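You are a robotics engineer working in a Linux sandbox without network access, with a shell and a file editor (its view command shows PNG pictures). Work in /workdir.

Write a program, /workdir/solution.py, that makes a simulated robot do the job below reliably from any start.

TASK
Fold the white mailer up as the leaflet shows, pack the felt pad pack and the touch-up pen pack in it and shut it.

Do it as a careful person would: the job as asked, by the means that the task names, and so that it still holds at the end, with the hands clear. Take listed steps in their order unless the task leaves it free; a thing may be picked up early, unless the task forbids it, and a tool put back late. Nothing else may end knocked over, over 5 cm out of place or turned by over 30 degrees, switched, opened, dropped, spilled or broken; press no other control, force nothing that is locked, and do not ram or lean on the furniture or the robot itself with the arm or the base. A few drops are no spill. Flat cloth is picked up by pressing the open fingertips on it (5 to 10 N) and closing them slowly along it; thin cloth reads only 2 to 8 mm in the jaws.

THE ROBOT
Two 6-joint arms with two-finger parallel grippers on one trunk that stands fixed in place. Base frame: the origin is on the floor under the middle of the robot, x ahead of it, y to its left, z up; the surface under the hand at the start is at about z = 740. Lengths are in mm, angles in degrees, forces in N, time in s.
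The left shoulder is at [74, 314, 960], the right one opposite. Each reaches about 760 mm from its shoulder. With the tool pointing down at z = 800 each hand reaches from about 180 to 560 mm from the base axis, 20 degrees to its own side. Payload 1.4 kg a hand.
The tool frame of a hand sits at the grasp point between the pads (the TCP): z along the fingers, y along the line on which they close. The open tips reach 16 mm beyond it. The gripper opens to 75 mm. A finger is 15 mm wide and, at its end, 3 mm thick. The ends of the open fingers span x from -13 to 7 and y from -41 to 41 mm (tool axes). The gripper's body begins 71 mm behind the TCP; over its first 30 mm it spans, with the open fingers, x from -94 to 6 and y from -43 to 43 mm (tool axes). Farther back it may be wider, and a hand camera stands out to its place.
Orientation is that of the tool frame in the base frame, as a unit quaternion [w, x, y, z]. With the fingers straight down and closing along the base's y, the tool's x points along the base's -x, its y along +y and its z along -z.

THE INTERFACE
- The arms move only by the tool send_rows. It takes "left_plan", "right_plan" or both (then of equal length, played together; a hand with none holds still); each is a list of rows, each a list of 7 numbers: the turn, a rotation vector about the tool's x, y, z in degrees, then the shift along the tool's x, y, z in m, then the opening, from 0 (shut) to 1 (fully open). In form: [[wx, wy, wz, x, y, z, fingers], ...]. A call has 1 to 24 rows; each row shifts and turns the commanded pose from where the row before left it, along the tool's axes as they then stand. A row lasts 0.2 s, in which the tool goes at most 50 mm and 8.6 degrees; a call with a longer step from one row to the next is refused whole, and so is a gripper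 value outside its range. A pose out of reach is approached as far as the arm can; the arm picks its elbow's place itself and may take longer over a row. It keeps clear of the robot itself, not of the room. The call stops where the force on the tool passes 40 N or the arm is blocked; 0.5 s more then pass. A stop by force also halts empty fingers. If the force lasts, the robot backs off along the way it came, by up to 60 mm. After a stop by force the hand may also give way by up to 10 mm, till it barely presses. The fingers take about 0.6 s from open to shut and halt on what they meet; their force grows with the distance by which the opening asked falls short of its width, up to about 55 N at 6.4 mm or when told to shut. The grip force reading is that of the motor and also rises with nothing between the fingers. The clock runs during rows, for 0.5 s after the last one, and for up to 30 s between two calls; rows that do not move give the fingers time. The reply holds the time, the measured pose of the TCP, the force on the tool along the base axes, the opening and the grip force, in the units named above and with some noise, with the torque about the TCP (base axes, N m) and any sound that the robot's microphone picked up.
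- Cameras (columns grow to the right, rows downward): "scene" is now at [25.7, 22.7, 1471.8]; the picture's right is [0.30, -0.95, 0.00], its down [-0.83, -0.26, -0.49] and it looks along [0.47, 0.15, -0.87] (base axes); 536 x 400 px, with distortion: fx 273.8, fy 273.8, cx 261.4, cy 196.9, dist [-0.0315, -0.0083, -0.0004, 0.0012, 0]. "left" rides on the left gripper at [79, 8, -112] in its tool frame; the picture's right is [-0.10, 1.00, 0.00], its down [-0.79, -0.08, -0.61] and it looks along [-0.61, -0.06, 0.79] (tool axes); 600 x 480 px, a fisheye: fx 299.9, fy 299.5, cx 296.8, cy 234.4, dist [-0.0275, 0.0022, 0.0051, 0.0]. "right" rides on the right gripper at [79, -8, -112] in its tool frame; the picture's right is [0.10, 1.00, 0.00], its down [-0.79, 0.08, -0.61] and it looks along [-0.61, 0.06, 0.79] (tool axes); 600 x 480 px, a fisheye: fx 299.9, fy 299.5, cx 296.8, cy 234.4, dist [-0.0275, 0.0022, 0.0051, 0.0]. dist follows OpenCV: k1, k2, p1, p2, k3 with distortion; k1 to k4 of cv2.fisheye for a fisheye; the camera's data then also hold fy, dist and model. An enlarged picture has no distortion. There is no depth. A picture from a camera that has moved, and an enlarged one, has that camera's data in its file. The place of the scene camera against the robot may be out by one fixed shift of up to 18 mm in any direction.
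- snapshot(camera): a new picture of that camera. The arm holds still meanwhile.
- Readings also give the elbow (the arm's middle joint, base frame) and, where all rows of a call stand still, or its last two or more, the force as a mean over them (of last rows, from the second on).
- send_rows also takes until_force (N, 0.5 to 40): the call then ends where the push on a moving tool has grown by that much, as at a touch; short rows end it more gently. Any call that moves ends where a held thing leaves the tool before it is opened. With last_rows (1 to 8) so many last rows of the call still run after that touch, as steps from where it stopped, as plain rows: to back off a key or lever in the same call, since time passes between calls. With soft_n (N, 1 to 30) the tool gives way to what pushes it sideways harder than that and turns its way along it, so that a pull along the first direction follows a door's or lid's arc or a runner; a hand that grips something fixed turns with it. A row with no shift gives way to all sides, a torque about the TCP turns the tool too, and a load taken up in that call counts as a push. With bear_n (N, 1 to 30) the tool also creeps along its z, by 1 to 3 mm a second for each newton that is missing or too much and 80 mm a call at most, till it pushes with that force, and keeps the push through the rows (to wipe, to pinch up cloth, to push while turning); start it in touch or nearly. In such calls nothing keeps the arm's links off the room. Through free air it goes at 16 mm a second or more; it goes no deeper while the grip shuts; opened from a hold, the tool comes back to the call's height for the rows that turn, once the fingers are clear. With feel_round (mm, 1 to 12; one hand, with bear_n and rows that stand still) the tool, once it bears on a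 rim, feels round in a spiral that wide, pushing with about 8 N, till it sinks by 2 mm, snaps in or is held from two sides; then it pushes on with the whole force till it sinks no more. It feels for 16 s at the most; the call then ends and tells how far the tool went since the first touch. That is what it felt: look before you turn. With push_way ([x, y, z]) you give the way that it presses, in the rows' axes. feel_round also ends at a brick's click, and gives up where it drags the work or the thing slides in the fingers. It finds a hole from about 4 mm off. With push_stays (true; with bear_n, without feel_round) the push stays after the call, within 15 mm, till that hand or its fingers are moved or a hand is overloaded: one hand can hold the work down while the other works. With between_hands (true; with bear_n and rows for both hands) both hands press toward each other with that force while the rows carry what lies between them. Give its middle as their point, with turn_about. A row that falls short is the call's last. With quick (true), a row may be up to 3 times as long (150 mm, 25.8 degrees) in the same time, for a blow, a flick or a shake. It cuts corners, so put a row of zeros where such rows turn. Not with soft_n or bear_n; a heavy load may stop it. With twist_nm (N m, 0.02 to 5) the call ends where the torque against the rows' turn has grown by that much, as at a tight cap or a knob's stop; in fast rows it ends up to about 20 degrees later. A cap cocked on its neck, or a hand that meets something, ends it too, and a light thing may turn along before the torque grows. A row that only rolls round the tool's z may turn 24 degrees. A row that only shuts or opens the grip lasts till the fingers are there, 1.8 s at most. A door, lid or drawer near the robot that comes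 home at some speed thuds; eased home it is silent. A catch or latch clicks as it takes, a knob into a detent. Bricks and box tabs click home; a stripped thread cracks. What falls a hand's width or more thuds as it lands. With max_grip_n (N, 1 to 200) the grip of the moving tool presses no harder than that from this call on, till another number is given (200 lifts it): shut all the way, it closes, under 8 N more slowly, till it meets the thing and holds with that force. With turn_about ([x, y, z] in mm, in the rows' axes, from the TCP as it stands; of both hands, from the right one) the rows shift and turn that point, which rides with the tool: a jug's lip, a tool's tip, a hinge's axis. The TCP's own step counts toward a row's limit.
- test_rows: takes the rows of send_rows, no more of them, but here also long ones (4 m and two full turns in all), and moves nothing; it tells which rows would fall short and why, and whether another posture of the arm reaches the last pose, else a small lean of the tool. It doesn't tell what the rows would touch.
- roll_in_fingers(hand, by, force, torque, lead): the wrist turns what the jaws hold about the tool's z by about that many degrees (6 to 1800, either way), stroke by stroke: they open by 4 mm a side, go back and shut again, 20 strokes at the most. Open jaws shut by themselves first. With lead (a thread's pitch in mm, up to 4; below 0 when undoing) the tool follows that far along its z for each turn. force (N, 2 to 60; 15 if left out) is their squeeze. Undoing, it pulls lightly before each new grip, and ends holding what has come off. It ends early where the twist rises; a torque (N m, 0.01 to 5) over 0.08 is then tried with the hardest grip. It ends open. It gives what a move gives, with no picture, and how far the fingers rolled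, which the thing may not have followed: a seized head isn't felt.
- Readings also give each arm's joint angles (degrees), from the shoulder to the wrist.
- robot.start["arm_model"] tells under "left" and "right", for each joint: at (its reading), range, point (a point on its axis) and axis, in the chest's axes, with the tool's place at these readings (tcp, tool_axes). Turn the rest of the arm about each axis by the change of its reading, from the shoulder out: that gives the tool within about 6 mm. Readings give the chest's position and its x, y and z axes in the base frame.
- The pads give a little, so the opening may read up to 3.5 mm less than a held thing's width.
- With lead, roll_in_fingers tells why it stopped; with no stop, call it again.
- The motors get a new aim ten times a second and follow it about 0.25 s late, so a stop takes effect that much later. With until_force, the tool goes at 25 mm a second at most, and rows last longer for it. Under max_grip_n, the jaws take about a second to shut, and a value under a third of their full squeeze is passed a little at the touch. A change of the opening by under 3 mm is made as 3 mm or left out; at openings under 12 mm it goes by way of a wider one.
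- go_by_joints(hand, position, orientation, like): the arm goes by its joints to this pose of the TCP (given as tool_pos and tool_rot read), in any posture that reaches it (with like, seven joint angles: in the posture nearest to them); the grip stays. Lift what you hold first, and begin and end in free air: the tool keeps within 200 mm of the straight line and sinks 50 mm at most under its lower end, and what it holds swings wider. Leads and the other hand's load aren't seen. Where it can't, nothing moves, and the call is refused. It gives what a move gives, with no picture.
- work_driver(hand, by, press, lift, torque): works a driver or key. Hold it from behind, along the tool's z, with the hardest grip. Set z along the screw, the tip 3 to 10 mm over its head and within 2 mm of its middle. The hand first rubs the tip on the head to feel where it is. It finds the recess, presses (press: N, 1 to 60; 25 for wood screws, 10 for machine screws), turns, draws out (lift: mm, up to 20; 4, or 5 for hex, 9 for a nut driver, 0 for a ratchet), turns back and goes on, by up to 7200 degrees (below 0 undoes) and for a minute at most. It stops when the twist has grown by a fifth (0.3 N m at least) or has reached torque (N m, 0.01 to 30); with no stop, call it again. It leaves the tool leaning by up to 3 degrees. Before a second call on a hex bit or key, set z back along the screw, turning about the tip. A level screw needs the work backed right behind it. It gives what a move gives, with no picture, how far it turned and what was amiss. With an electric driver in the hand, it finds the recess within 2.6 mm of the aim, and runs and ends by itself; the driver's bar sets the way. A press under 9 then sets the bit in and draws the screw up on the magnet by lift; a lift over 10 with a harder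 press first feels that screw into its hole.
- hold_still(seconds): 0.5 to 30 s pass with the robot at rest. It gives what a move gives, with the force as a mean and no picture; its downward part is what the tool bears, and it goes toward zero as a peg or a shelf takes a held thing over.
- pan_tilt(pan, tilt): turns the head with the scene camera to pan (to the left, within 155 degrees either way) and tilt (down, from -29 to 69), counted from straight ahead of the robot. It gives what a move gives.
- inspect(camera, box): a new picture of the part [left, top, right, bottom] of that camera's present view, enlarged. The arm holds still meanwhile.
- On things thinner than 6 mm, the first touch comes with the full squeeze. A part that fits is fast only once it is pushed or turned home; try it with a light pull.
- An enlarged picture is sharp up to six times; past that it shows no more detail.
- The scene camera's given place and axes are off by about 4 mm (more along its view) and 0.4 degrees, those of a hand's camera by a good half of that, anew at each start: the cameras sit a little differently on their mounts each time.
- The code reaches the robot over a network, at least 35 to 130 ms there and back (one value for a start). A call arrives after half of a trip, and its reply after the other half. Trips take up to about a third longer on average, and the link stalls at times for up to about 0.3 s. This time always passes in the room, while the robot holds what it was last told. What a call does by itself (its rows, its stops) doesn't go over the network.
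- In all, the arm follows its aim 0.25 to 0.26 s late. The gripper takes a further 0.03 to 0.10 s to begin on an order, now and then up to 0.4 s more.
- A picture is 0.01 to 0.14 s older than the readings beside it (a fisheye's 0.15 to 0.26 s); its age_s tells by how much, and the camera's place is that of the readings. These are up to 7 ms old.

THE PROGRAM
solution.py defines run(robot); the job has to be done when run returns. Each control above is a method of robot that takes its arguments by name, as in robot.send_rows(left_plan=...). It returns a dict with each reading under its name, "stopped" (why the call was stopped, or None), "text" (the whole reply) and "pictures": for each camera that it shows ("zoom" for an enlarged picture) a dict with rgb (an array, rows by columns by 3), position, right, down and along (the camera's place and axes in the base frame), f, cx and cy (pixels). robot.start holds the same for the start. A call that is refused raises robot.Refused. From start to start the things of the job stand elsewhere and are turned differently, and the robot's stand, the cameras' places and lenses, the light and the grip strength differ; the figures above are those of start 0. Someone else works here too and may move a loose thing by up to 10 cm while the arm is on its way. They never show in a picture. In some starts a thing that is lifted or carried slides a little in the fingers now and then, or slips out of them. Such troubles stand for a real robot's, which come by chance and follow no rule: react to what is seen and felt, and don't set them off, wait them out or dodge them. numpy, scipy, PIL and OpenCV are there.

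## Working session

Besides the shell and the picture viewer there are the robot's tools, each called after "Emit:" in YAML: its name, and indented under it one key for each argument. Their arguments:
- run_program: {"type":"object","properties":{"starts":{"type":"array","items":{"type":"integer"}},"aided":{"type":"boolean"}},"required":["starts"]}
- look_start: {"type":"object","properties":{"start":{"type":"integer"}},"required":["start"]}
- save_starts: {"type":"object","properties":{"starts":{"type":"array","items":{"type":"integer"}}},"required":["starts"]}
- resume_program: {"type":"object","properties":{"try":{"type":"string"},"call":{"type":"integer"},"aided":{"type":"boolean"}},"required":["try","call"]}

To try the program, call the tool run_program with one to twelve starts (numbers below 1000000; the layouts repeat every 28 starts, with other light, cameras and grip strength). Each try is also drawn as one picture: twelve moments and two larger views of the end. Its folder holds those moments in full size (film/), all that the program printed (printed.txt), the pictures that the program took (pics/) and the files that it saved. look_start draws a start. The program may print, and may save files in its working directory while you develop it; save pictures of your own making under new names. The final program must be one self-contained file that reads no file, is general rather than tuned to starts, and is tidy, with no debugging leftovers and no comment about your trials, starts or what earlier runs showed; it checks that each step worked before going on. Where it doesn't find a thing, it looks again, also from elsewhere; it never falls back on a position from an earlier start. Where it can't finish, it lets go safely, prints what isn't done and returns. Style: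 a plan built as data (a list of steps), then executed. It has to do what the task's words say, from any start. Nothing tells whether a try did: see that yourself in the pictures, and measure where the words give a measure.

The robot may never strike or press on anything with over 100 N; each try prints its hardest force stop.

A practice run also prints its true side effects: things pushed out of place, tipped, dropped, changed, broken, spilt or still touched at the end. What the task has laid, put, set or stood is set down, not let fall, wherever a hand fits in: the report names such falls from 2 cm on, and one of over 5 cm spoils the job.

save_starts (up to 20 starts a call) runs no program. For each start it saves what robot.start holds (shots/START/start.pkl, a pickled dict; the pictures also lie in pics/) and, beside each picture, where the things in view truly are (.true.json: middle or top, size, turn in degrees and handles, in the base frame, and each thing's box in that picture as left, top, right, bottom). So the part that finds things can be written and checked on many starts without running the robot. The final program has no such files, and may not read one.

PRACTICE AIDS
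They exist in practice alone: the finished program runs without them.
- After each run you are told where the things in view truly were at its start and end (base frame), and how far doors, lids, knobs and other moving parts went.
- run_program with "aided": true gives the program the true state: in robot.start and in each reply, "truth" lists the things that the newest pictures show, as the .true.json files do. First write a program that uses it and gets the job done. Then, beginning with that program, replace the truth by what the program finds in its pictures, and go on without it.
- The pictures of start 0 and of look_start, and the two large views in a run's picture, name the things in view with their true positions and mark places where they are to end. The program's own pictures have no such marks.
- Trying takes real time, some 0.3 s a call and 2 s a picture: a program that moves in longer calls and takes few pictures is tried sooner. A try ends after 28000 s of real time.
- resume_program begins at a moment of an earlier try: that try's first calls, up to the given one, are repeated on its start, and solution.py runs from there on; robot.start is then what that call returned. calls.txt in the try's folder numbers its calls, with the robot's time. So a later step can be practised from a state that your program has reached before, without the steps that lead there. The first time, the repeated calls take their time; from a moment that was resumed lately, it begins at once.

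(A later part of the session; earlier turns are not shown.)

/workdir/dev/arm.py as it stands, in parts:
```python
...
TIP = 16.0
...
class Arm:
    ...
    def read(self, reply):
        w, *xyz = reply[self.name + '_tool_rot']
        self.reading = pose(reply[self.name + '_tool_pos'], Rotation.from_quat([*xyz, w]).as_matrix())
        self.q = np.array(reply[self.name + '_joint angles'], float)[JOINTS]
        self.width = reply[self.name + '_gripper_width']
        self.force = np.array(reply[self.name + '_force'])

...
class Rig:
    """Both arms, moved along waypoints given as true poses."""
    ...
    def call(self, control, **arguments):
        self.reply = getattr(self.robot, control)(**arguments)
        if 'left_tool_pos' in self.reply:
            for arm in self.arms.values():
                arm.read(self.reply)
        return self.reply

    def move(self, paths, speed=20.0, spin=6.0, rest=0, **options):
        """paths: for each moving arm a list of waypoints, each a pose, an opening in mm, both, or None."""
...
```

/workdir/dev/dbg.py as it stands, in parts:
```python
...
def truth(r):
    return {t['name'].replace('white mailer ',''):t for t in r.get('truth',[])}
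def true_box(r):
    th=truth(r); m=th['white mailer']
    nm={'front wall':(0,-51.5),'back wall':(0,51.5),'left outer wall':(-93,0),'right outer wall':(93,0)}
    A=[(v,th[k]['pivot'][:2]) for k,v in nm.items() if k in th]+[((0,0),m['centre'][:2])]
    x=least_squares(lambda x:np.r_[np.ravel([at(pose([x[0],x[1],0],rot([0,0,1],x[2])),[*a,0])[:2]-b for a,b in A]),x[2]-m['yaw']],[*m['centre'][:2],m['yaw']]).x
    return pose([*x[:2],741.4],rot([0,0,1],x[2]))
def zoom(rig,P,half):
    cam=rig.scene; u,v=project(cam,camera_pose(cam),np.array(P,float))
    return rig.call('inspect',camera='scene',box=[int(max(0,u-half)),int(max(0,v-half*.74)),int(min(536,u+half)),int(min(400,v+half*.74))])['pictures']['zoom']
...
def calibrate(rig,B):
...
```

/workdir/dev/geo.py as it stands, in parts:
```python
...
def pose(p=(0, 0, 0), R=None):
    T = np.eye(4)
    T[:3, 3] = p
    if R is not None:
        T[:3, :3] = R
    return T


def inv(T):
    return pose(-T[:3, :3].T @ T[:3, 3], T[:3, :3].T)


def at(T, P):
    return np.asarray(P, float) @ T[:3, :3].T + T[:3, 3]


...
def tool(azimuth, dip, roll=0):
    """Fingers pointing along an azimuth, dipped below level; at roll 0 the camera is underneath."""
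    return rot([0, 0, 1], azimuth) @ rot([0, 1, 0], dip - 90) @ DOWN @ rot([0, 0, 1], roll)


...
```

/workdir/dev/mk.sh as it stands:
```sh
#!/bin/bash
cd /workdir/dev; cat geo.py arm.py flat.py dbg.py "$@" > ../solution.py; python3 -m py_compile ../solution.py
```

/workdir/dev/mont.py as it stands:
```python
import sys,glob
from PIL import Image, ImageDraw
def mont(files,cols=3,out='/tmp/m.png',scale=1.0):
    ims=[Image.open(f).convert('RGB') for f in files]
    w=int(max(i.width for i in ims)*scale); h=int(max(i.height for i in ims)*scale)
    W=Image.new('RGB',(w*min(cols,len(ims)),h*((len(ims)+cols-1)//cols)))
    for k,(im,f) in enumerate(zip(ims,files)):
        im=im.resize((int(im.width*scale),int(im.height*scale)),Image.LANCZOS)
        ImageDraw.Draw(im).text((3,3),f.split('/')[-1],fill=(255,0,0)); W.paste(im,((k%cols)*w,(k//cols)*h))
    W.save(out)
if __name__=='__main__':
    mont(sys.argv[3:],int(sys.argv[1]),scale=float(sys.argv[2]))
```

Emit:
run_program:
  starts: [6]
  aided: true

```text
start 6: the program ran to its end; ended at 65 s after 50 calls; force stops 0; side effects: ck box is still touched; picture: runs/007_start6/film.png
truly, at the start (base frame, mm): white mailer middle [450.0, -18.0, 741.0], turned -83.0 degrees; felt pad pack middle [523.0, -311.0, 748.0], turned -80.0 degrees; white mailer inside top [454.0, -18.0, 743.0], turned -83.0 degrees; touch-up pen pack middle [541.0, 303.0, 748.0], turned -81.0 degrees; white mailer right front ear middle [385.0, -139.0, 741.0], turned to -0.0 degrees (shut 90.0, open 0.0); white mailer front wall middle [370.0, -28.0, 741.0], turned to 0.0 degrees (shut 90.0, open 0.0); white mailer right outer wall middle [464.0, -140.0, 741.0], turned to -0.0 degrees (shut 90.0, open 0.0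); white mailer right wall top middle [468.0, -172.0, 741.0], turned to -0.0 degrees (shut 90.0, open 0.0); white mailer right inner wall middle [472.0, -203.0, 741.0], turned to -0.0 degrees (shut 90.0, open 0.0); white mailer left front ear middle [359.0, 84.0, 741.0], turned to -0.0 degrees (shut 90.0, open 0.0); white mailer right back ear middle [542.0, -121.0, 741.0], turned to 0.0 degrees (shut 90.0, open 0.0); white mailer back wall middle [530.0, -9.0, 741.0], turned to -0.0 degrees (shut 90.0, open 0.0); white mailer left outer wall middle [436.0, 103.0, 741.0], turned to -0.0 degrees (shut 90.0, open 0.0); white mailer left wall top middle [432.0, 135.0, 741.0], turned to -0.0 degrees (shut 90.0, open 0.0); white mailer left back ear middle [516.0, 102.0, 741.0], turned to 0.0 degrees (shut 90.0, open 0.0); white mailer right lid wing middle [621.0, -102.0, 741.0], turned to 0.0 degrees (shut 90.0, open 0.0)
truly, at the end (base frame, mm): white mailer middle [450.0, -18.0, 741.0], turned -83.0 degrees; felt pad pack middle [523.0, -311.0, 748.0], turned -80.0 degrees; white mailer inside top [454.0, -18.0, 743.0], turned -83.0 degrees; touch-up pen pack middle [541.0, 303.0, 748.0], turned -81.0 degrees; white mailer right outer wall middle [465.0, -140.0, 741.0], turned to 0.0 degrees (shut 90.0, open 0.0); white mailer front wall middle [371.0, -28.0, 741.0], turned to 0.0 degrees (shut 90.0, open 0.0); white mailer back wall middle [530.0, -9.0, 741.0], turned to 0.0 degrees (shut 90.0, open 0.0); white mailer right front ear middle [385.0, -139.0, 741.0], turned to 0.0 degrees (shut 90.0, open 0.0); white mailer right back ear middle [542.0, -121.0, 741.0], turned to 0.0 degrees (shut 90.0, open 0.0); white mailer right wall top middle [468.0, -172.0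, 741.0], turned to -0.0 degrees (shut 90.0, open 0.0); white mailer left inner wall middle [429.0, 167.0, 741.0], turned to 0.0 degrees (shut 90.0, open 0.0); white mailer right inner wall middle [472.0, -203.0, 741.0], turned to -0.0 degrees (shut 90.0, open 0.0); white mailer left wall top middle [432.0, 136.0, 741.0], turned to -0.0 degrees (shut 90.0, open 0.0); white mailer lid middle [609.0, 0.0, 741.0], turned to -0.0 degrees (shut 90.0, open 0.0); white mailer left outer wall middle [436.0, 103.0, 741.0], turned to 0.0 degrees (shut 90.0, open 0.0); white mailer right lid wing middle [621.0, -102.0, 741.0], turned to 0.0 degrees (shut 90.0, open 0.0)
truly, parts that move: white mailer right front ear turns from 90 (shut) to 0 (open) degrees: -0 at the start, -0 to -0 on the way, 0 at the end; white mailer front wall turns from 90 (shut) to 0 (open) degrees: 0 at the start, 0 to 0 on the way, 0 at the end; white mailer right outer wall turns from 90 (shut) to 0 (open) degrees: -0 at the start, -0 to -0 on the way, 0 at the end; white mailer right wall top turns from 90 (shut) to 0 (open) degrees: -0 at the start, -0 to -0 on the way, -0 at the end; white mailer right inner wall turns from 90 (shut) to 0 (open) degrees: -0 at the start, -0 to -0 on the way, -0 at the end; white mailer left front ear turns from 90 (shut) to 0 (open) degrees: -0 at the start, -0 to -0 on the way, 0 at the end; white mailer right back ear turns from 90 (shut) to 0 (open) degrees: 0 at the start, 0 to 0 on the way, 0 at the end; white mailer back wall turns from 90 (shut) to 0 (open) degrees: -0 at the start, -0 to -0 on the way, 0 at the end
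455.  -53.1 745.5] err [-1.  -0.2  2.7] [-0.3 -0.2  0.2] F [-1.4 -1.2  3.5] w 0.0
z-5 r tip [454.9 -53.1 745. ] err [-1.  -0.2  4.1] [-0.3 -0.1  0.1] F [-0.3 -1.5  8.7] w 0.0
z-8 r tip [454.3 -52.5 744.3] err [-1.5  0.3  6.4] [0.2 0.3 0.1] F [-4.  -2.8 12.5] w 0.0
[[-1.  -0.1  0.1]
 [-0.1  0.6 -0.8]
 [-0.  -0.8 -0.6]]
z6 l tip [446.6 181.9 777. ] err [ 0.2  0.1 -0. ] [ 0.2 -0.2  0.1] F [-0.6  0.  -0.2] w 75.1
z3 l tip [446.4 182.  773.6] err [ 0.   0.2 -0.4] [ 0.1 -0.   0.1] F [-1.2 -0.7  0.2] w 75.1
z1 l tip [446.1 181.7 771.5] err [-0.3 -0.  -0.5] [ 0.1 -0.1  0. ] F [-0.4  1.4  0.6] w 75.1
z-1 l tip [445.3 182.1 769.8] err [-1.   0.4 -0.2] [0.1 0.1 0.1] F [ 0.7 -0.2  0.9] w 75.1
z-3 l tip [445.3 182.1 769.6] err [-1.   0.4  1.5] [-0.   0.   0.1] F [-1.9 -0.9  3.1] w 74.8
down [450.0, -18.0, 741.0] yaw -83.0 tilt 0 bw=0 fw=0 lbe=0 lfe=0 liw=-0 low=-0 lwt=-0 rbe=0 rfe=0 riw=-0 row=0 rwt=-0
push l tip [448.  168.9 769.6] err [-0.3  4.  -0.3] [0.6 0.2 0.1] F [0.8 4.  3.6] w 74.8
push [450.0, -18.0, 741.0] yaw -83.0 tilt 0 bw=0 fw=0 lbe=0 lfe=0 liw=-0 low=0 lwt=-0 rbe=0 rfe=0 riw=-0 row=0 rwt=-0
a5 l tip [448.4 163.9 779.7] err [-0.2  1.4 -2.5] [ 0.6 -0.  -0.1] F [ 0.9  0.1 -1.6] w 75.1
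a5 [450.0, -18.0, 741.0] yaw -83.0 tilt 0 bw=0 fw=0 lbe=0 lfe=0 liw=0 low=0 lwt=-0 rbe=0 rfe=0 riw=-0 row=0 rwt=-0
a10 l tip [447.6 162.3 790.4] err [-1.1  1.  -1.5] [ 0.6 -0.1 -0. ] F [ 0.8 -0.2 -1.5] w 75.1
a10 [450.0, -18.0, 741.0] yaw -83.0 tilt 0 bw=0 fw=0 lbe=0 lfe=0 liw=0 low=0 lwt=-0 rbe=0 rfe=0 riw=-0 row=0 rwt=-0
a20 l tip [447.9 157.2 808.6] err [-1.4  1.  -2.4] [ 0.5  0.1 -0.1] F [ 0.2  0.9 -0.2] w 75.1
a20 [450.0, -18.0, 741.0] yaw -83.0 tilt 0 bw=0 fw=0 lbe=0 lfe=0 liw=0 low=0 lwt=-0 rbe=0 rfe=0 riw=-0 row=0 rwt=-0
a30 l tip [450.  148.7 826.9] err [-0.3  0.8 -2. ] [ 0.3  0.  -0.2] F [ 0.9 -0.1 -0.9] w 75.1
a30 [450.0, -18.0, 741.0] yaw -83.0 tilt 0 bw=0 fw=0 lbe=0 lfe=0 liw=0 low=0 lwt=-0 rbe=0 rfe=0 riw=-0 row=0 rwt=-0
a45 l tip [450.2 130.1 852.2] err [-2.2  0.1 -0.1] [-0.1 -0.3 -0.4] F [ 0.1  1.1 -0.8] w 75.1
a45 [450.0, -18.0, 741.0] yaw -83.0 tilt 0 bw=0 fw=0 lbe=0 lfe=0 liw=0 low=0 lwt=-0 rbe=0 rfe=0 riw=-0 row=0 rwt=-0
off [450.0, -18.0, 741.0] yaw -83.0 tilt 0 bw=0 fw=0 liw=0 low=0 lwt=-0 l=-0 rbe=0 rfe=0 riw=-0 rlw=0 row=0 rwt=-0
[450.0, -18.0, 741.0] yaw -83.0 tilt 0 bw=0 fw=0 liw=0 low=0 lwt=-0 l=-0 rbe=0 rfe=0 riw=-0 rlw=0 row=0 rwt=-0
off5 [450.0, -18.0, 741.0] yaw -83.0 tilt 0 bw=0 fw=0 liw=0 low=0 lwt=-0 l=-0 rbe=0 rfe=0 riw=-0 rlw=0 row=0 rwt=-0
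```

```bash
cd /workdir/runs/007_start6; head -17 printed.txt; python3 ../../dev/mont.py 3 0.9 $(ls pics/*zoom.png | head -6)
```

```text
cal l 405 0.96 [ 14.4 -15.5  16.5] [-3.8 -5.8 -3.7]
cal r 393 0.95 [14.2  5.6 11.5] [ 3.1 -1.4 -0.7]
cal l 454 0.97 [-0.9  3.9  0.7] [-0.4 -2.5 -1.3]
cal r 421 0.97 [ 0.8 -0.8  0.8] [0.5 0.6 0.2]
cal l 398 0.96 [-0.7  1.6 -0.2] [-0.1 -0.  -0.1]
cal r 421 0.95 [-0.1  0.1 -0.4] [-0.1 -0.2 -0.1]
cal l 421 0.92 [ 2.   0.7 -1.6] [ 0.2  0.2 -0.1]
cal r 413 0.94 [ 1.7  0.3 -2.5] [-0.1 -0.3  0.5]
cal l 392 0.98 [-0.7 -1.1 -0.2] [ 0.  -0.3 -0.1]
cal r 424 0.97 [-0.8  0.  -0.2] [-0.2  0.2  0.3]
20.80867838859558
z8 r tip [455.  -53.6 755.2] err [-0.9 -0.7  1.4] [-0.4 -0.1  0.1] F [-1.  -0.1  1.1] w 0.0
z5 r tip [455.4 -53.8 752.8] err [-0.6 -0.9  2. ] [-0.4 -0.1  0.1] F [ 0.  -0.3  1.3] w 0.0
z3 r tip [455.3 -53.6 749.6] err [-0.7 -0.6  0.8] [-0.3 -0.1  0. ] F [-1.3 -0.3  0.2] w 0.0
z1 r tip [455.7 -54.1 747.5] err [-0.3 -1.1  0.6] [-0.3 -0.1  0. ] F [-0.2 -0.1  0.7] w 0.0
z-1 r tip [455.5 -53.5 746. ] err [-0.5 -0.6  1.2] [-0.3 -0.1  0. ] F [-1.3 -0.7  0.3] w 0.0
z-3 r tip [455.  -53.1 745.5] err [-1.  -0.2  2.7] [-0.3 -0.2  0.2] F [-1.4 -1.2  3.5] w 0.0
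```

View /tmp/m.png

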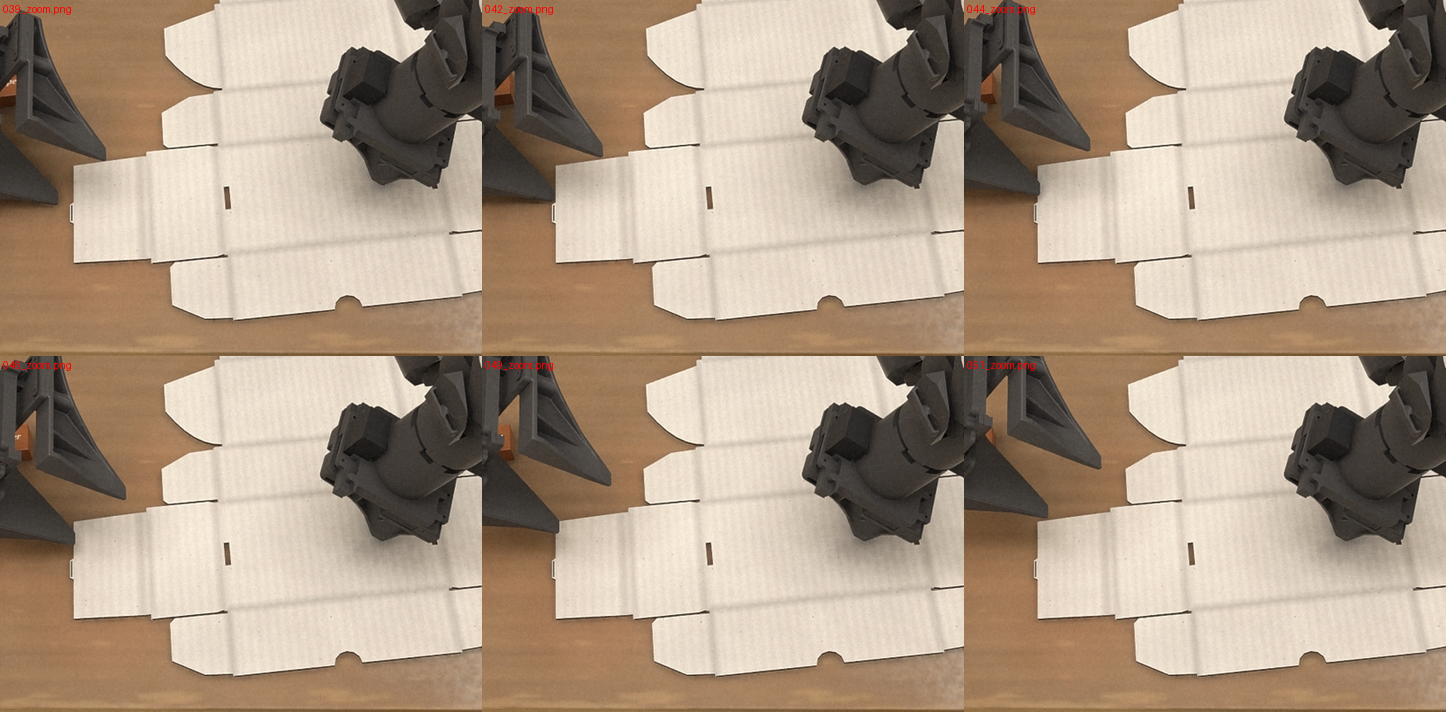

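```bash
cd /workdir/dev; cat >> dbg.py <<'EOF'
def tip(P,R,o=(0,0,TIP)): return pose(np.array(P)-R@np.array(o,float),R)
def brief(r,*names):
    th=truth(r); return ' '.join(f"{''.join(w[0] for w in k.split())}={t['now']:.0f}" for k,t in sorted(th.items()) if 'now' in t and (abs(t['now'])>.4 or k in names))
EOF
cat > e4.py <<'EOF'
def run(robot):
    rig=Rig(robot); L,R=rig.left,rig.right; B=true_box(robot.start); t0=time.time()
    calibrate(rig,B)
    Rb=B[:3,:3]; yaw=np.degrees(np.arctan2(Rb[1,1],Rb[0,1]))
    def look(tag):
        zoom(rig,at(B,[-130,0,20]),45); print(tag,brief(rig.reply))
    RR=tool(yaw+70,60,0)
    rig.move({R:[(tip(at(B,[40,0,30]),RR,(6,0,16)),0),tip(at(B,[40,0,-8]),RR,(6,0,16))]},rest=2)
    look('x')
    for dip,push in ((88,5),(75,5),(60,5),(28,5),(75,10)):
        RL=tool(yaw-90,dip,-90); o=(0,38*np.sign(-RL[2,1]),16); h=3*np.cos(np.radians(dip))
        rig.move({L:[(tip(at(B,[-225,-25,60]),RL,o),75),tip(at(B,[-222,-25,8]),RL,o)]},rest=0)
        rig.move({L:[tip(at(B,[-222,-25,h-1.4-2.5]),RL,o),tip(at(B,[-213+push,-25,h-1.4-2.5]),RL,o)]},speed=4,rest=1); 
        print(dip,push,at(inv(B)@L.now,o),L.force)
        up=0
        for z in (0,2,4,7,11,16,24):
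            rig.move({L:[tip(at(B,[-213+push+z*z/240+z*.15,-25,h+z]),RL,o)]},speed=3); print('   ',z,at(inv(B)@L.now,o),L.force,brief(rig.reply))
            if z in(4,24): look('      pic')
        rig.move({L:[tip(at(B,[-235,-25,40]),RL,o)]},speed=8,rest=2); look('off')
EOF
./mk.sh e4.py; python3 fake.py 6
```

```text
dry ok 69.8
```

Emit:
run_program:
  starts: [6]
  aided: true

```text
start 6: the program ran to its end; ended at 93 s after 85 calls; force stops 0; side effects: ck box is still touched; picture: runs/008_start6/film.png
truly, at the start (base frame, mm): white mailer middle [450.0, -18.0, 741.0], turned -83.0 degrees; felt pad pack middle [523.0, -311.0, 748.0], turned -80.0 degrees; white mailer inside top [454.0, -18.0, 743.0], turned -83.0 degrees; touch-up pen pack middle [541.0, 303.0, 748.0], turned -81.0 degrees; white mailer right front ear middle [385.0, -139.0, 741.0], turned to -0.0 degrees (shut 90.0, open 0.0); white mailer front wall middle [370.0, -28.0, 741.0], turned to 0.0 degrees (shut 90.0, open 0.0); white mailer right outer wall middle [464.0, -140.0, 741.0], turned to -0.0 degrees (shut 90.0, open 0.0); white mailer right wall top middle [468.0, -172.0, 741.0], turned to -0.0 degrees (shut 90.0, open 0.0); white mailer right inner wall middle [472.0, -203.0, 741.0], turned to -0.0 degrees (shut 90.0, open 0.0); white mailer left front ear middle [359.0, 84.0, 741.0], turned to -0.0 degrees (shut 90.0, open 0.0); white mailer right back ear middle [542.0, -121.0, 741.0], turned to 0.0 degrees (shut 90.0, open 0.0); white mailer back wall middle [530.0, -9.0, 741.0], turned to -0.0 degrees (shut 90.0, open 0.0); white mailer left outer wall middle [436.0, 103.0, 741.0], turned to -0.0 degrees (shut 90.0, open 0.0); white mailer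 left wall top middle [432.0, 135.0, 741.0], turned to -0.0 degrees (shut 90.0, open 0.0); white mailer left back ear middle [516.0, 102.0, 741.0], turned to 0.0 degrees (shut 90.0, open 0.0); white mailer right lid wing middle [621.0, -102.0, 741.0], turned to 0.0 degrees (shut 90.0, open 0.0)
truly, at the end (base frame, mm): white mailer middle [451.0, -18.0, 741.0], turned -83.0 degrees; felt pad pack middle [523.0, -311.0, 748.0], turned -80.0 degrees; white mailer inside top [455.0, -17.0, 743.0], turned -83.0 degrees; touch-up pen pack middle [541.0, 303.0, 748.0], turned -81.0 degrees; white mailer left inner wall middle [429.0, 167.0, 742.0], turned to 0.5 degrees (shut 90.0, open 0.0); white mailer right outer wall middle [465.0, -140.0, 742.0], turned to 0.0 degrees (shut 90.0, open 0.0); white mailer left wall top middle [432.0, 136.0, 742.0], turned to 0.3 degrees (shut 90.0, open 0.0); white mailer front wall middle [371.0, -27.0, 741.0], turned to 0.0 degrees (shut 90.0, open 0.0); white mailer back wall middle [531.0, -8.0, 741.0], turned to 0.0 degrees (shut 90.0, open 0.0); white mailer right front ear middle [385.0, -139.0, 742.0], turned to 0.0 degrees (shut 90.0, open 0.0); white mailer right back ear middle [542.0, -120.0, 742.0], turned to 0.0 degrees (shut 90.0, open 0.0); white mailer left outer wall middle [436.0, 104.0, 742.0], turned to 0.0 degrees (shut 90.0, open 0.0); white mailer right wall top middle [469.0, -172.0, 742.0], turned to -0.0 degrees (shut 90.0, open 0.0); white mailer left front ear middle [359.0, 84.0, 742.0], turned to 0.0 degrees (shut 90.0, open 0.0); white mailer right inner wall middle [473.0, -203.0, 742.0], turned to -0.0 degrees (shut 90.0, open 0.0); white mailer left back ear middle [516.0, 103.0, 742.0], turned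 to 0.0 degrees (shut 90.0, open 0.0)
truly, parts that move: white mailer right front ear turns from 90 (shut) to 0 (open) degrees: -0 at the start, -0 to -0 on the way, 0 at the end; white mailer front wall turns from 90 (shut) to 0 (open) degrees: 0 at the start, 0 to 0 on the way, 0 at the end; white mailer right outer wall turns from 90 (shut) to 0 (open) degrees: -0 at the start, -0 to -0 on the way, 0 at the end; white mailer right wall top turns from 90 (shut) to 0 (open) degrees: -0 at the start, -0 to -0 on the way, -0 at the end; white mailer right inner wall turns from 90 (shut) to 0 (open) degrees: -0 at the start, -0 to -0 on the way, -0 at the end; white mailer left front ear turns from 90 (shut) to 0 (open) degrees: -0 at the start, -0 to -0 on the way, 0 at the end; white mailer right back ear turns from 90 (shut) to 0 (open) degrees: 0 at the start, 0 to 0 on the way, 0 at the end; white mailer back wall turns from 90 (shut) to 0 (open) degrees: -0 at the start, -0 to -0 on the way, 0 at the end
l 400 0.96 [-0.5  1.7 -0.2] [-0.1  0.1 -0.1]
cal r 424 0.95 [ 0.2  0.3 -0.5] [-0.1 -0.2  0. ]
cal l 415 0.92 [ 1.2 -0.2 -1.8] [ 0.1  0.1 -0.2]
cal r 415 0.94 [ 2.1 -0.1 -2.6] [-0.  -0.2  0.4]
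cal l 396 0.99 [-0.4 -0.5 -0.4] [ 0.2 -0.3 -0. ]
cal r 427 0.96 [-0.6  0.2  0.3] [-0.3  0.1  0.4]
x 
88 5 [-219.5  -24.5    0.6] [-1.2  6.1  8.2]
    0 [-211.1  -25.7    1.1] [ 0.   0.9 -0.3] 
    2 [-210.5  -24.9    1.4] [ 1.3 -0.6 -1.9] 
    4 [-209.5  -25.2    2.8] [ 0.6 -0.2 -0.7] 
      pic 
    7 [-209.1  -25.3    6.3] [-1.7  0.4 -1.3] 
    11 [-207.6  -25.    10. ] [ 2.  -0.2 -1.2] 
    16 [-206.4  -24.5   15.1] [ 3.  -0.2 -1. ] 
    24 [-203.4  -25.2   21.8] [ 0.7  0.  -0.4] 
      pic 
off 
75 5 [-220.1  -25.6   -1.8] [-1.1  5.8  5.9]
    0 [-211.1  -26.9   -0.6] [-0.3  0.5  0.2] 
    2 [-210.5  -25.6    1.1] [1.  0.6 0.2] 
    4 [-210.3  -25.3    2.9] [-1.4  0.4 -0.1] 
      pic 
    7 [-208.9  -25.4    5.2] [-0.1  1.2 -0.4] 
    11 [-208.6  -25.3    9.8] [-1.2  0.  -0.7] 
    16 [-206.9  -25.5   15.4] [ 1.7  0.9 -0.2] 
    24 [-204.3  -25.6   22. ] [ 1.7  0.1 -0.9] 
      pic 
off 
60 5 [-221.2  -26.5   -1.8] [ 0.1  9.4 12.1]
    0 [-212.   -26.1    0.8] [-0.7 -0.3  0.4] 
    2 [-211.   -25.9    1.1] [0.5 0.8 0.3] 
    4 [-210.   -25.     2.5] [ 1.1 -0.3 -1.5] 
      pic 
    7 [-209.2  -24.9    4.8] [ 0.5  0.4 -0.9] 
    11 [-207.9  -25.4    8.8] [-0.2  0.8 -0.7] 
    16 [-206.4  -25.4   14.8] [-0.1 -0.2 -1.1] 
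    24 [-203.8  -25.7   23.3] [-0.1  0.2 -2.1] 
      pic 
off 
28 5 [-210.6  -24.6   -0.9] [0.5 3.2 3.8]
    0 [-210.3  -25.7   -0.2] [ 2.   3.6 -1.4] 
    2 [-210.3  -26.2    0.8] [ 1.4  3.6 -1.6] 
    4 [-210.1  -26.2    1.6] [ 1.1  3.9 -1.6] low=1
      pic low=1
    7 [-210.3  -26.     5.1] [ 0.6  1.6 -1.2] liw=0 low=2 lwt=1
    11 [-209.6  -26.2    8.4] [-0.1  3.9 -0.4] liw=2 low=2 lwt=2
    16 [-208.7  -26.3   14. ] [ 0.5  3.3 -0.5] liw=3 low=4 lwt=3
    24 [-206.4  -26.5   22.1] [ 0.   3.6 -0.3] liw=6 low=5 lwt=6
      pic liw=6 low=5 lwt=6
off 
75 10 [-218.1  -25.6   -2.1] [-0.9  5.5  8.2]
    0 [-209.9  -26.8   -1.1] [ 0.2  2.1 -0.4] 
    2 [-209.8  -26.3   -0.3] [-1.   1.4 -0.8] 
    4 [-209.6  -26.3    1.2] [-0.3  2.8 -0.3] low=1
      pic low=1
    7 [-209.4  -26.7    4.7] [-0.6  2.4 -0.4] liw=0 low=2 lwt=1
    11 [-209.1  -26.5    8. ] [ 0.3  3.7 -0.8] liw=1 low=3 lwt=2
    16 [-208.6  -26.8   13.8] [-0.2  3.1 -1.5] liw=2 low=5 lwt=3
    24 [-207.5  -26.9   20.9] [ 0.7  4.4 -0.5] liw=5 low=6 lwt=5
      pic liw=5 low=6 lwt=5
off liw=0
```

```bash
cd /workdir/runs/008_start6; sed -n 11,45p printed.txt; python3 ../../dev/mont.py 4 0.8 $(ls pics/*zoom.png | tail -15 | awk 'NR%3!=0')
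```

```text
x 
88 5 [-219.5  -24.5    0.6] [-1.2  6.1  8.2]
    0 [-211.1  -25.7    1.1] [ 0.   0.9 -0.3] 
    2 [-210.5  -24.9    1.4] [ 1.3 -0.6 -1.9] 
    4 [-209.5  -25.2    2.8] [ 0.6 -0.2 -0.7] 
      pic 
    7 [-209.1  -25.3    6.3] [-1.7  0.4 -1.3] 
    11 [-207.6  -25.    10. ] [ 2.  -0.2 -1.2] 
    16 [-206.4  -24.5   15.1] [ 3.  -0.2 -1. ] 
    24 [-203.4  -25.2   21.8] [ 0.7  0.  -0.4] 
      pic 
off 
75 5 [-220.1  -25.6   -1.8] [-1.1  5.8  5.9]
    0 [-211.1  -26.9   -0.6] [-0.3  0.5  0.2] 
    2 [-210.5  -25.6    1.1] [1.  0.6 0.2] 
    4 [-210.3  -25.3    2.9] [-1.4  0.4 -0.1] 
      pic 
    7 [-208.9  -25.4    5.2] [-0.1  1.2 -0.4] 
    11 [-208.6  -25.3    9.8] [-1.2  0.  -0.7] 
    16 [-206.9  -25.5   15.4] [ 1.7  0.9 -0.2] 
    24 [-204.3  -25.6   22. ] [ 1.7  0.1 -0.9] 
      pic 
off 
60 5 [-221.2  -26.5   -1.8] [ 0.1  9.4 12.1]
    0 [-212.   -26.1    0.8] [-0.7 -0.3  0.4] 
    2 [-211.   -25.9    1.1] [0.5 0.8 0.3] 
    4 [-210.   -25.     2.5] [ 1.1 -0.3 -1.5] 
      pic 
    7 [-209.2  -24.9    4.8] [ 0.5  0.4 -0.9] 
    11 [-207.9  -25.4    8.8] [-0.2  0.8 -0.7] 
    16 [-206.4  -25.4   14.8] [-0.1 -0.2 -1.1] 
    24 [-203.8  -25.7   23.3] [-0.1  0.2 -2.1] 
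      pic 
off 
28 5 [-210.6  -24.6   -0.9] [0.5 3.2 3.8]
```

View /tmp/m.png

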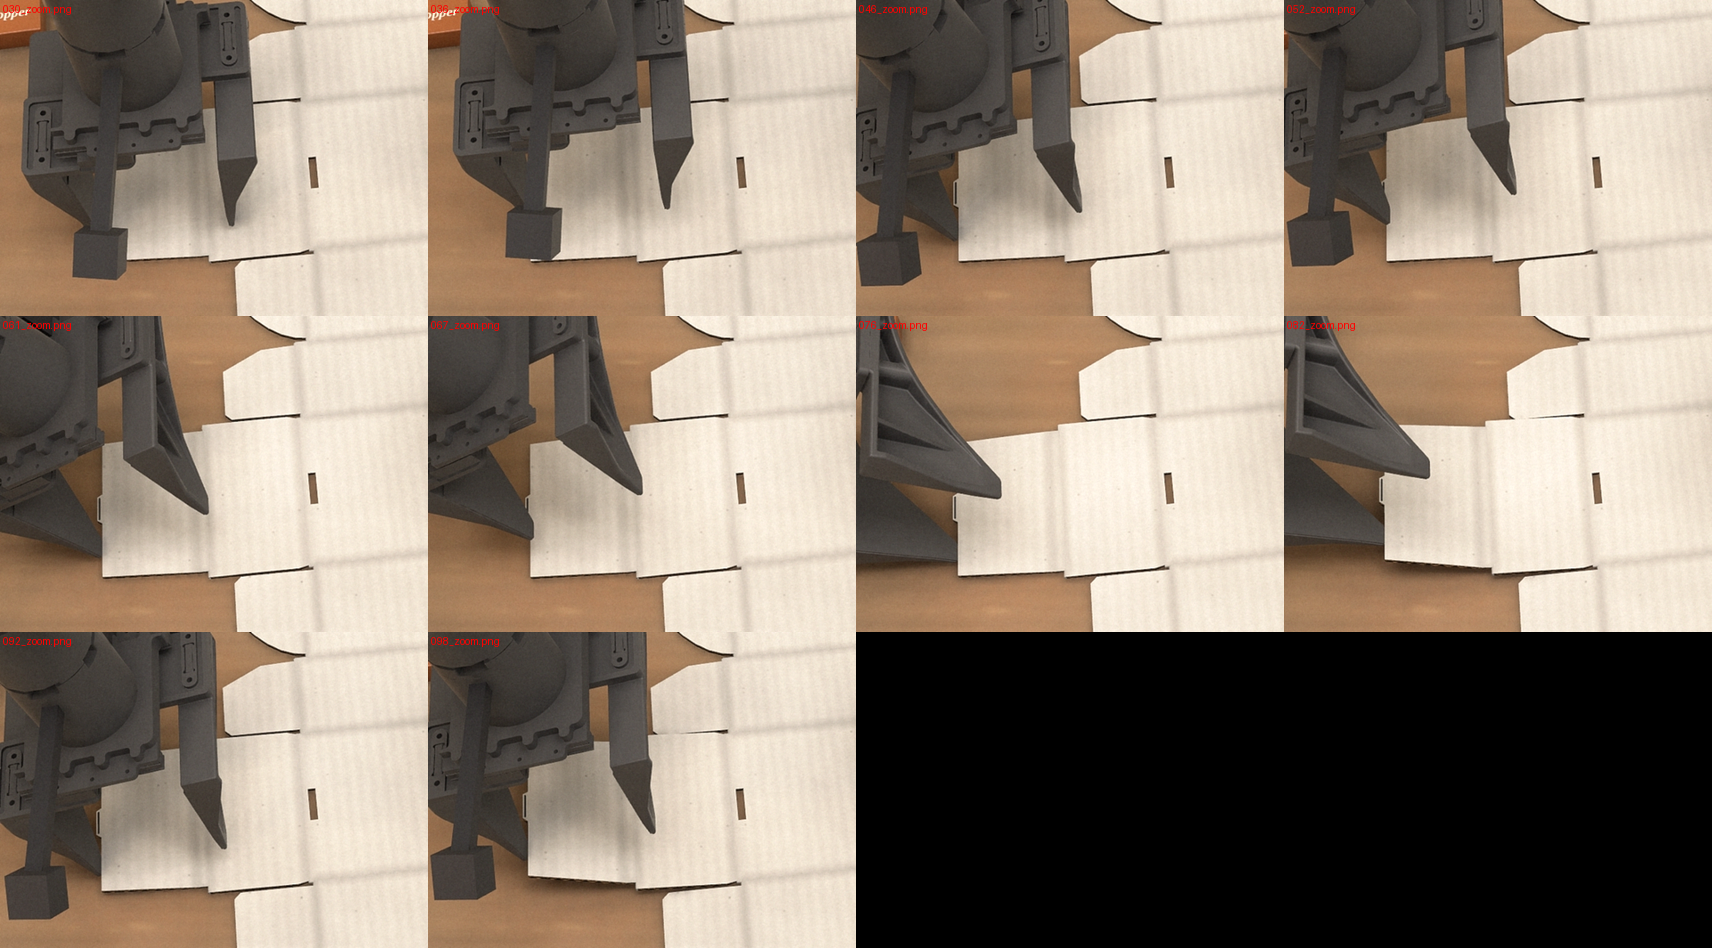

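```bash
cd /workdir/dev
cat > e5.py <<'EOF'
def run(robot):
    rig=Rig(robot); L,R=rig.left,rig.right; B=true_box(robot.start); t0=time.time()
    calibrate(rig,B)
    Rb=B[:3,:3]; yaw=np.degrees(np.arctan2(Rb[1,1],Rb[0,1]))
    def look(tag):
        zoom(rig,at(B,[0,-30,20]),55); print(tag,brief(rig.reply),truth(rig.reply)['white mailer']['centre'])
    RR=tool(yaw+75,50,0)
    rig.move({R:[(tip(at(B,[-10,80,30]),RR,(6,0,16)),0),tip(at(B,[-10,80,-10]),RR,(6,0,16))]},rest=2)
    look('x')
    RL=tool(yaw,55,90); o=(0,38*np.sign(-RL[2,1]),16); h=1.7
    X=-40
    def arc(a,r,off=0):
        a=np.radians(a); return at(B,[X,-51.5-r*np.cos(a)-off*np.sin(a),r*np.sin(a)-off*np.cos(a)])
    rig.move({L:[(tip(at(B,[X,-120,90]),RL,o),75),tip(at(B,[X,-118,8]),RL,o)]},rest=0)
    rig.move({L:[tip(at(B,[X,-116,-1.5]),RL,o),tip(at(B,[X,-100,-1.5]),RL,o)]},speed=4,rest=1); 
    print(at(inv(B)@L.now,o),L.force)
    for a in (3,10,20,30,45,60):
        rig.move({L:[tip(arc(a,49),RL,o)]},speed=3); print('   ',a,at(inv(B)@L.now,o),L.force,brief(rig.reply))
    look('60')
    rig.move({L:[tip(at(B,[X,-130,45]),RL,o)]},speed=6,rest=2); look('off')
    rig.call('hold_still',seconds=5); print(brief(rig.reply))
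    RL=tool(yaw,45,90); o=(0,0,16)
    for top in (75,90,105,120,140,160):
        now=truth(rig.reply)['front wall']['now']
        a0=max(now-25,20)
        rig.move({L:[(tip(arc(a0,70,6),RL,o),0),tip(arc(a0,45,6),RL,o)]},speed=10)
        rig.move({L:[tip(arc(a,45,4),RL,o) for a in np.arange(a0,top+1,5)]},speed=5,rest=2); look(f'top {top} {L.force}')
        now=truth(rig.reply)['front wall']['now']
        rig.move({L:[tip(arc(a,45,4),RL,o) for a in np.arange(top,max(top-65,19),-5)]},speed=5,rest=2); look('  off')
        rig.call('hold_still',seconds=8); print('  later',brief(rig.reply))
EOF
./mk.sh e5.py; python3 fake.py 6
```

```text
dry ok 86.9
```

Emit:
run_program:
  starts: [6]
  aided: true

```text
start 6: the program ran to its end; ended at 162 s after 70 calls; force stops 0; side effects: ck box back is still touched; picture: runs/009_start6/film.png
truly, at the start (base frame, mm): white mailer middle [450.0, -18.0, 741.0], turned -83.0 degrees; felt pad pack middle [523.0, -311.0, 748.0], turned -80.0 degrees; white mailer inside top [454.0, -18.0, 743.0], turned -83.0 degrees; touch-up pen pack middle [541.0, 303.0, 748.0], turned -81.0 degrees; white mailer right front ear middle [385.0, -139.0, 741.0], turned to -0.0 degrees (shut 90.0, open 0.0); white mailer front wall middle [370.0, -28.0, 741.0], turned to 0.0 degrees (shut 90.0, open 0.0); white mailer right outer wall middle [464.0, -140.0, 741.0], turned to -0.0 degrees (shut 90.0, open 0.0); white mailer right wall top middle [468.0, -172.0, 741.0], turned to -0.0 degrees (shut 90.0, open 0.0); white mailer right inner wall middle [472.0, -203.0, 741.0], turned to -0.0 degrees (shut 90.0, open 0.0); white mailer left front ear middle [359.0, 84.0, 741.0], turned to -0.0 degrees (shut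 90.0, open 0.0); white mailer right back ear middle [542.0, -121.0, 741.0], turned to 0.0 degrees (shut 90.0, open 0.0); white mailer back wall middle [530.0, -9.0, 741.0], turned to -0.0 degrees (shut 90.0, open 0.0); white mailer left outer wall middle [436.0, 103.0, 741.0], turned to -0.0 degrees (shut 90.0, open 0.0); white mailer left wall top middle [432.0, 135.0, 741.0], turned to -0.0 degrees (shut 90.0, open 0.0); white mailer left back ear middle [516.0, 102.0, 741.0], turned to 0.0 degrees (shut 90.0, open 0.0); white mailer right lid wing middle [621.0, -102.0, 741.0], turned to 0.0 degrees (shut 90.0, open 0.0)
truly, at the end (base frame, mm): white mailer middle [452.0, -16.0, 742.0], turned -83.0 degrees; white mailer inside top [456.0, -15.0, 743.0], turned -83.0 degrees; touch-up pen pack middle [541.0, 303.0, 748.0], turned -81.0 degrees; white mailer back wall middle [533.0, -6.0, 741.0], turned to -0.0 degrees (shut 90.0, open 0.0); white mailer front wall middle [373.0, -25.0, 742.0], turned to -0.0 degrees (shut 90.0, open 0.0); white mailer lid middle [611.0, 3.0, 741.0], turned to 0.0 degrees (shut 90.0, open 0.0); white mailer left front ear middle [361.0, 87.0, 742.0], turned to -0.0 degrees (shut 90.0, open 0.0); white mailer left back ear middle [518.0, 105.0, 742.0], turned to 0.0 degrees (shut 90.0, open 0.0); white mailer left outer wall middle [438.0, 106.0, 742.0], turned to 0.0 degrees (shut 90.0, open 0.0); white mailer right back ear middle [544.0, -118.0, 742.0], turned to 0.0 degrees (shut 90.0, open 0.0); white mailer left lid wing middle [599.0, 105.0, 742.0], turned to 0.0 degrees (shut 90.0, open 0.0); white mailer right lid wing middle [623.0, -100.0, 742.0], turned to 0.0 degrees (shut 90.0, open 0.0); white mailer left wall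 top middle [435.0, 138.0, 742.0], turned to -0.0 degrees (shut 90.0, open 0.0); white mailer right outer wall middle [466.0, -137.0, 742.0], turned to 0.0 degrees (shut 90.0, open 0.0); white mailer tuck flap middle [686.0, 11.0, 742.0], turned to -0.0 degrees (shut 90.0, open 0.0); white mailer right front ear middle [387.0, -136.0, 742.0], turned to -0.0 degrees (shut 90.0, open 0.0)
truly, parts that move: white mailer right front ear turns from 90 (shut) to 0 (open) degrees: -0 at the start, -0 to -0 on the way, -0 at the end; white mailer front wall turns from 90 (shut) to 0 (open) degrees: 0 at the start, 0 to 0 on the way, -0 at the end; white mailer right outer wall turns from 90 (shut) to 0 (open) degrees: -0 at the start, -0 to -0 on the way, 0 at the end; white mailer right wall top turns from 90 (shut) to 0 (open) degrees: -0 at the start, -0 to -0 on the way, -0 at the end; white mailer right inner wall turns from 90 (shut) to 0 (open) degrees: -0 at the start, -0 to -0 on the way, -0 at the end; white mailer left front ear turns from 90 (shut) to 0 (open) degrees: -0 at the start, -0 to -0 on the way, -0 at the end; white mailer right back ear turns from 90 (shut) to 0 (open) degrees: 0 at the start, 0 to 0 on the way, 0 at the end; white mailer back wall turns from 90 (shut) to 0 (open) degrees: -0 at the start, -0 to -0 on the way, -0 at the end
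cal l 407 0.97 [ 14.1 -15.7  16.5] [-3.7 -5.8 -3.7]
cal r 390 0.94 [14.   5.7 11.5] [ 3.2 -1.4 -0.8]
cal l 449 0.96 [-0.6  4.6  0.6] [-0.3 -2.6 -1.3]
cal r 418 0.97 [ 0.5 -0.5  0.5] [0.4 0.6 0.4]
cal l 398 0.96 [-0.7  1.3 -0.4] [-0.2 -0.  -0.2]
cal r 423 0.95 [ 0.5 -0.1 -0.3] [-0.  -0.3 -0.2]
cal l 418 0.91 [ 1.5  0.3 -1.9] [ 0.1  0.2 -0.1]
cal r 411 0.93 [ 2.3 -0.9 -2.5] [-0.1 -0.2  0.2]
cal l 392 0.98 [-0.4 -0.6 -0.2] [ 0.1 -0.3  0. ]
cal r 428 0.97 [-0.6  0.2  0. ] [-0.2  0.3  0.3]
x  [452.0, -17.0, 742.0]
[ -41.5 -115.8    1.3] [-12.4  -0.4  17.3]
    3 [ -41.3 -115.7    2.1] [-8.2 -4.  11.8] 
    10 [ -41.3 -103.7    6.3] [ 0.  -0.1 -0.6] 
    20 [ -39.  -100.    14.5] [ 0.5  0.4 -0.4] 
    30 [-37.9 -96.8  23.1] [ 1.5 -3.4 -1.9] 
    45 [-39.2 -88.9  33.3] [0.1 0.6 0. ] 
    60 [-40.1 -77.6  41.1] [-0.9 -1.1 -0.2] 
60  [452.0, -17.0, 742.0]
off  [452.0, -17.0, 742.0]

top 75 [-0.2 -0.2 -0.9]  [452.0, -17.0, 742.0]
  off  [452.0, -17.0, 742.0]
  later 
top 90 [0.  0.6 1.1]  [452.0, -16.0, 742.0]
  off  [452.0, -16.0, 742.0]
  later 
top 105 [-1.   0.6  0.2]  [452.0, -16.0, 742.0]
  off  [452.0, -16.0, 742.0]
  later 
top 120 [-1.3  0.6  0.9]  [452.0, -16.0, 742.0]
  off  [452.0, -16.0, 742.0]
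  later 
top 140 [-0.2  1.1  0.8]  [452.0, -16.0, 742.0]
  off  [452.0, -16.0, 742.0]
  later 
top 160 [-0.9  1.5  0.5]  [452.0, -16.0, 742.0]
  off  [452.0, -16.0, 742.0]
  later
```

```bash
cd /workdir/dev; python3 - <<'EOF'
s=open('e5.py').read()
a=s.index("    rig.move({L:[tip(at(B,[X,-116,-1.5])"); b=s.index("    for a in (3,10")
s=s[:a]+'''    rig.move({L:[tip(at(B,[X,-116,-3.5]),RL,o)]},speed=4,rest=1); z0=at(inv(B)@L.now,o)[2]+.5; print('table',at(inv(B)@L.now,o),L.force)
    rig.move({L:[tip(at(B,[X,-116,z0]),RL,o),tip(at(B,[X,-101,z0]),RL,o)]},speed=3,rest=1); 
    print(at(inv(B)@L.now,o),L.force)
'''+s[b:]
s=s.replace("RL=tool(yaw,55,90)","RL=tool(yaw,45,90)").replace("for a in (3,10,20,30,45,60)","for a in (5,10,20,30,45,60)").replace("    RL=tool(yaw,45,90); o=(0,0,16)","    if truth(rig.reply)['front wall']['now']<5: return\n    RL=tool(yaw,45,90); o=(0,0,16)")
open('e5.py','w').write(s)
EOF
./mk.sh e5.py; python3 fake.py 6; grep -n inspect ../runs/009_start6/calls.txt | head -1; sed -n 14,22p ../runs/009_start6/calls.txt
```

```text
dry ok 25.000000000000007
20:20 22.3 s inspect
14 14.8 s snapshot
15 15.0 s snapshot
16 18.4 s send_rows
17 18.4 s snapshot
18 18.7 s snapshot
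19 22.2 s send_rows
20 22.3 s inspect
21 25.3 s send_rows
22 27.5 s send_rows
```

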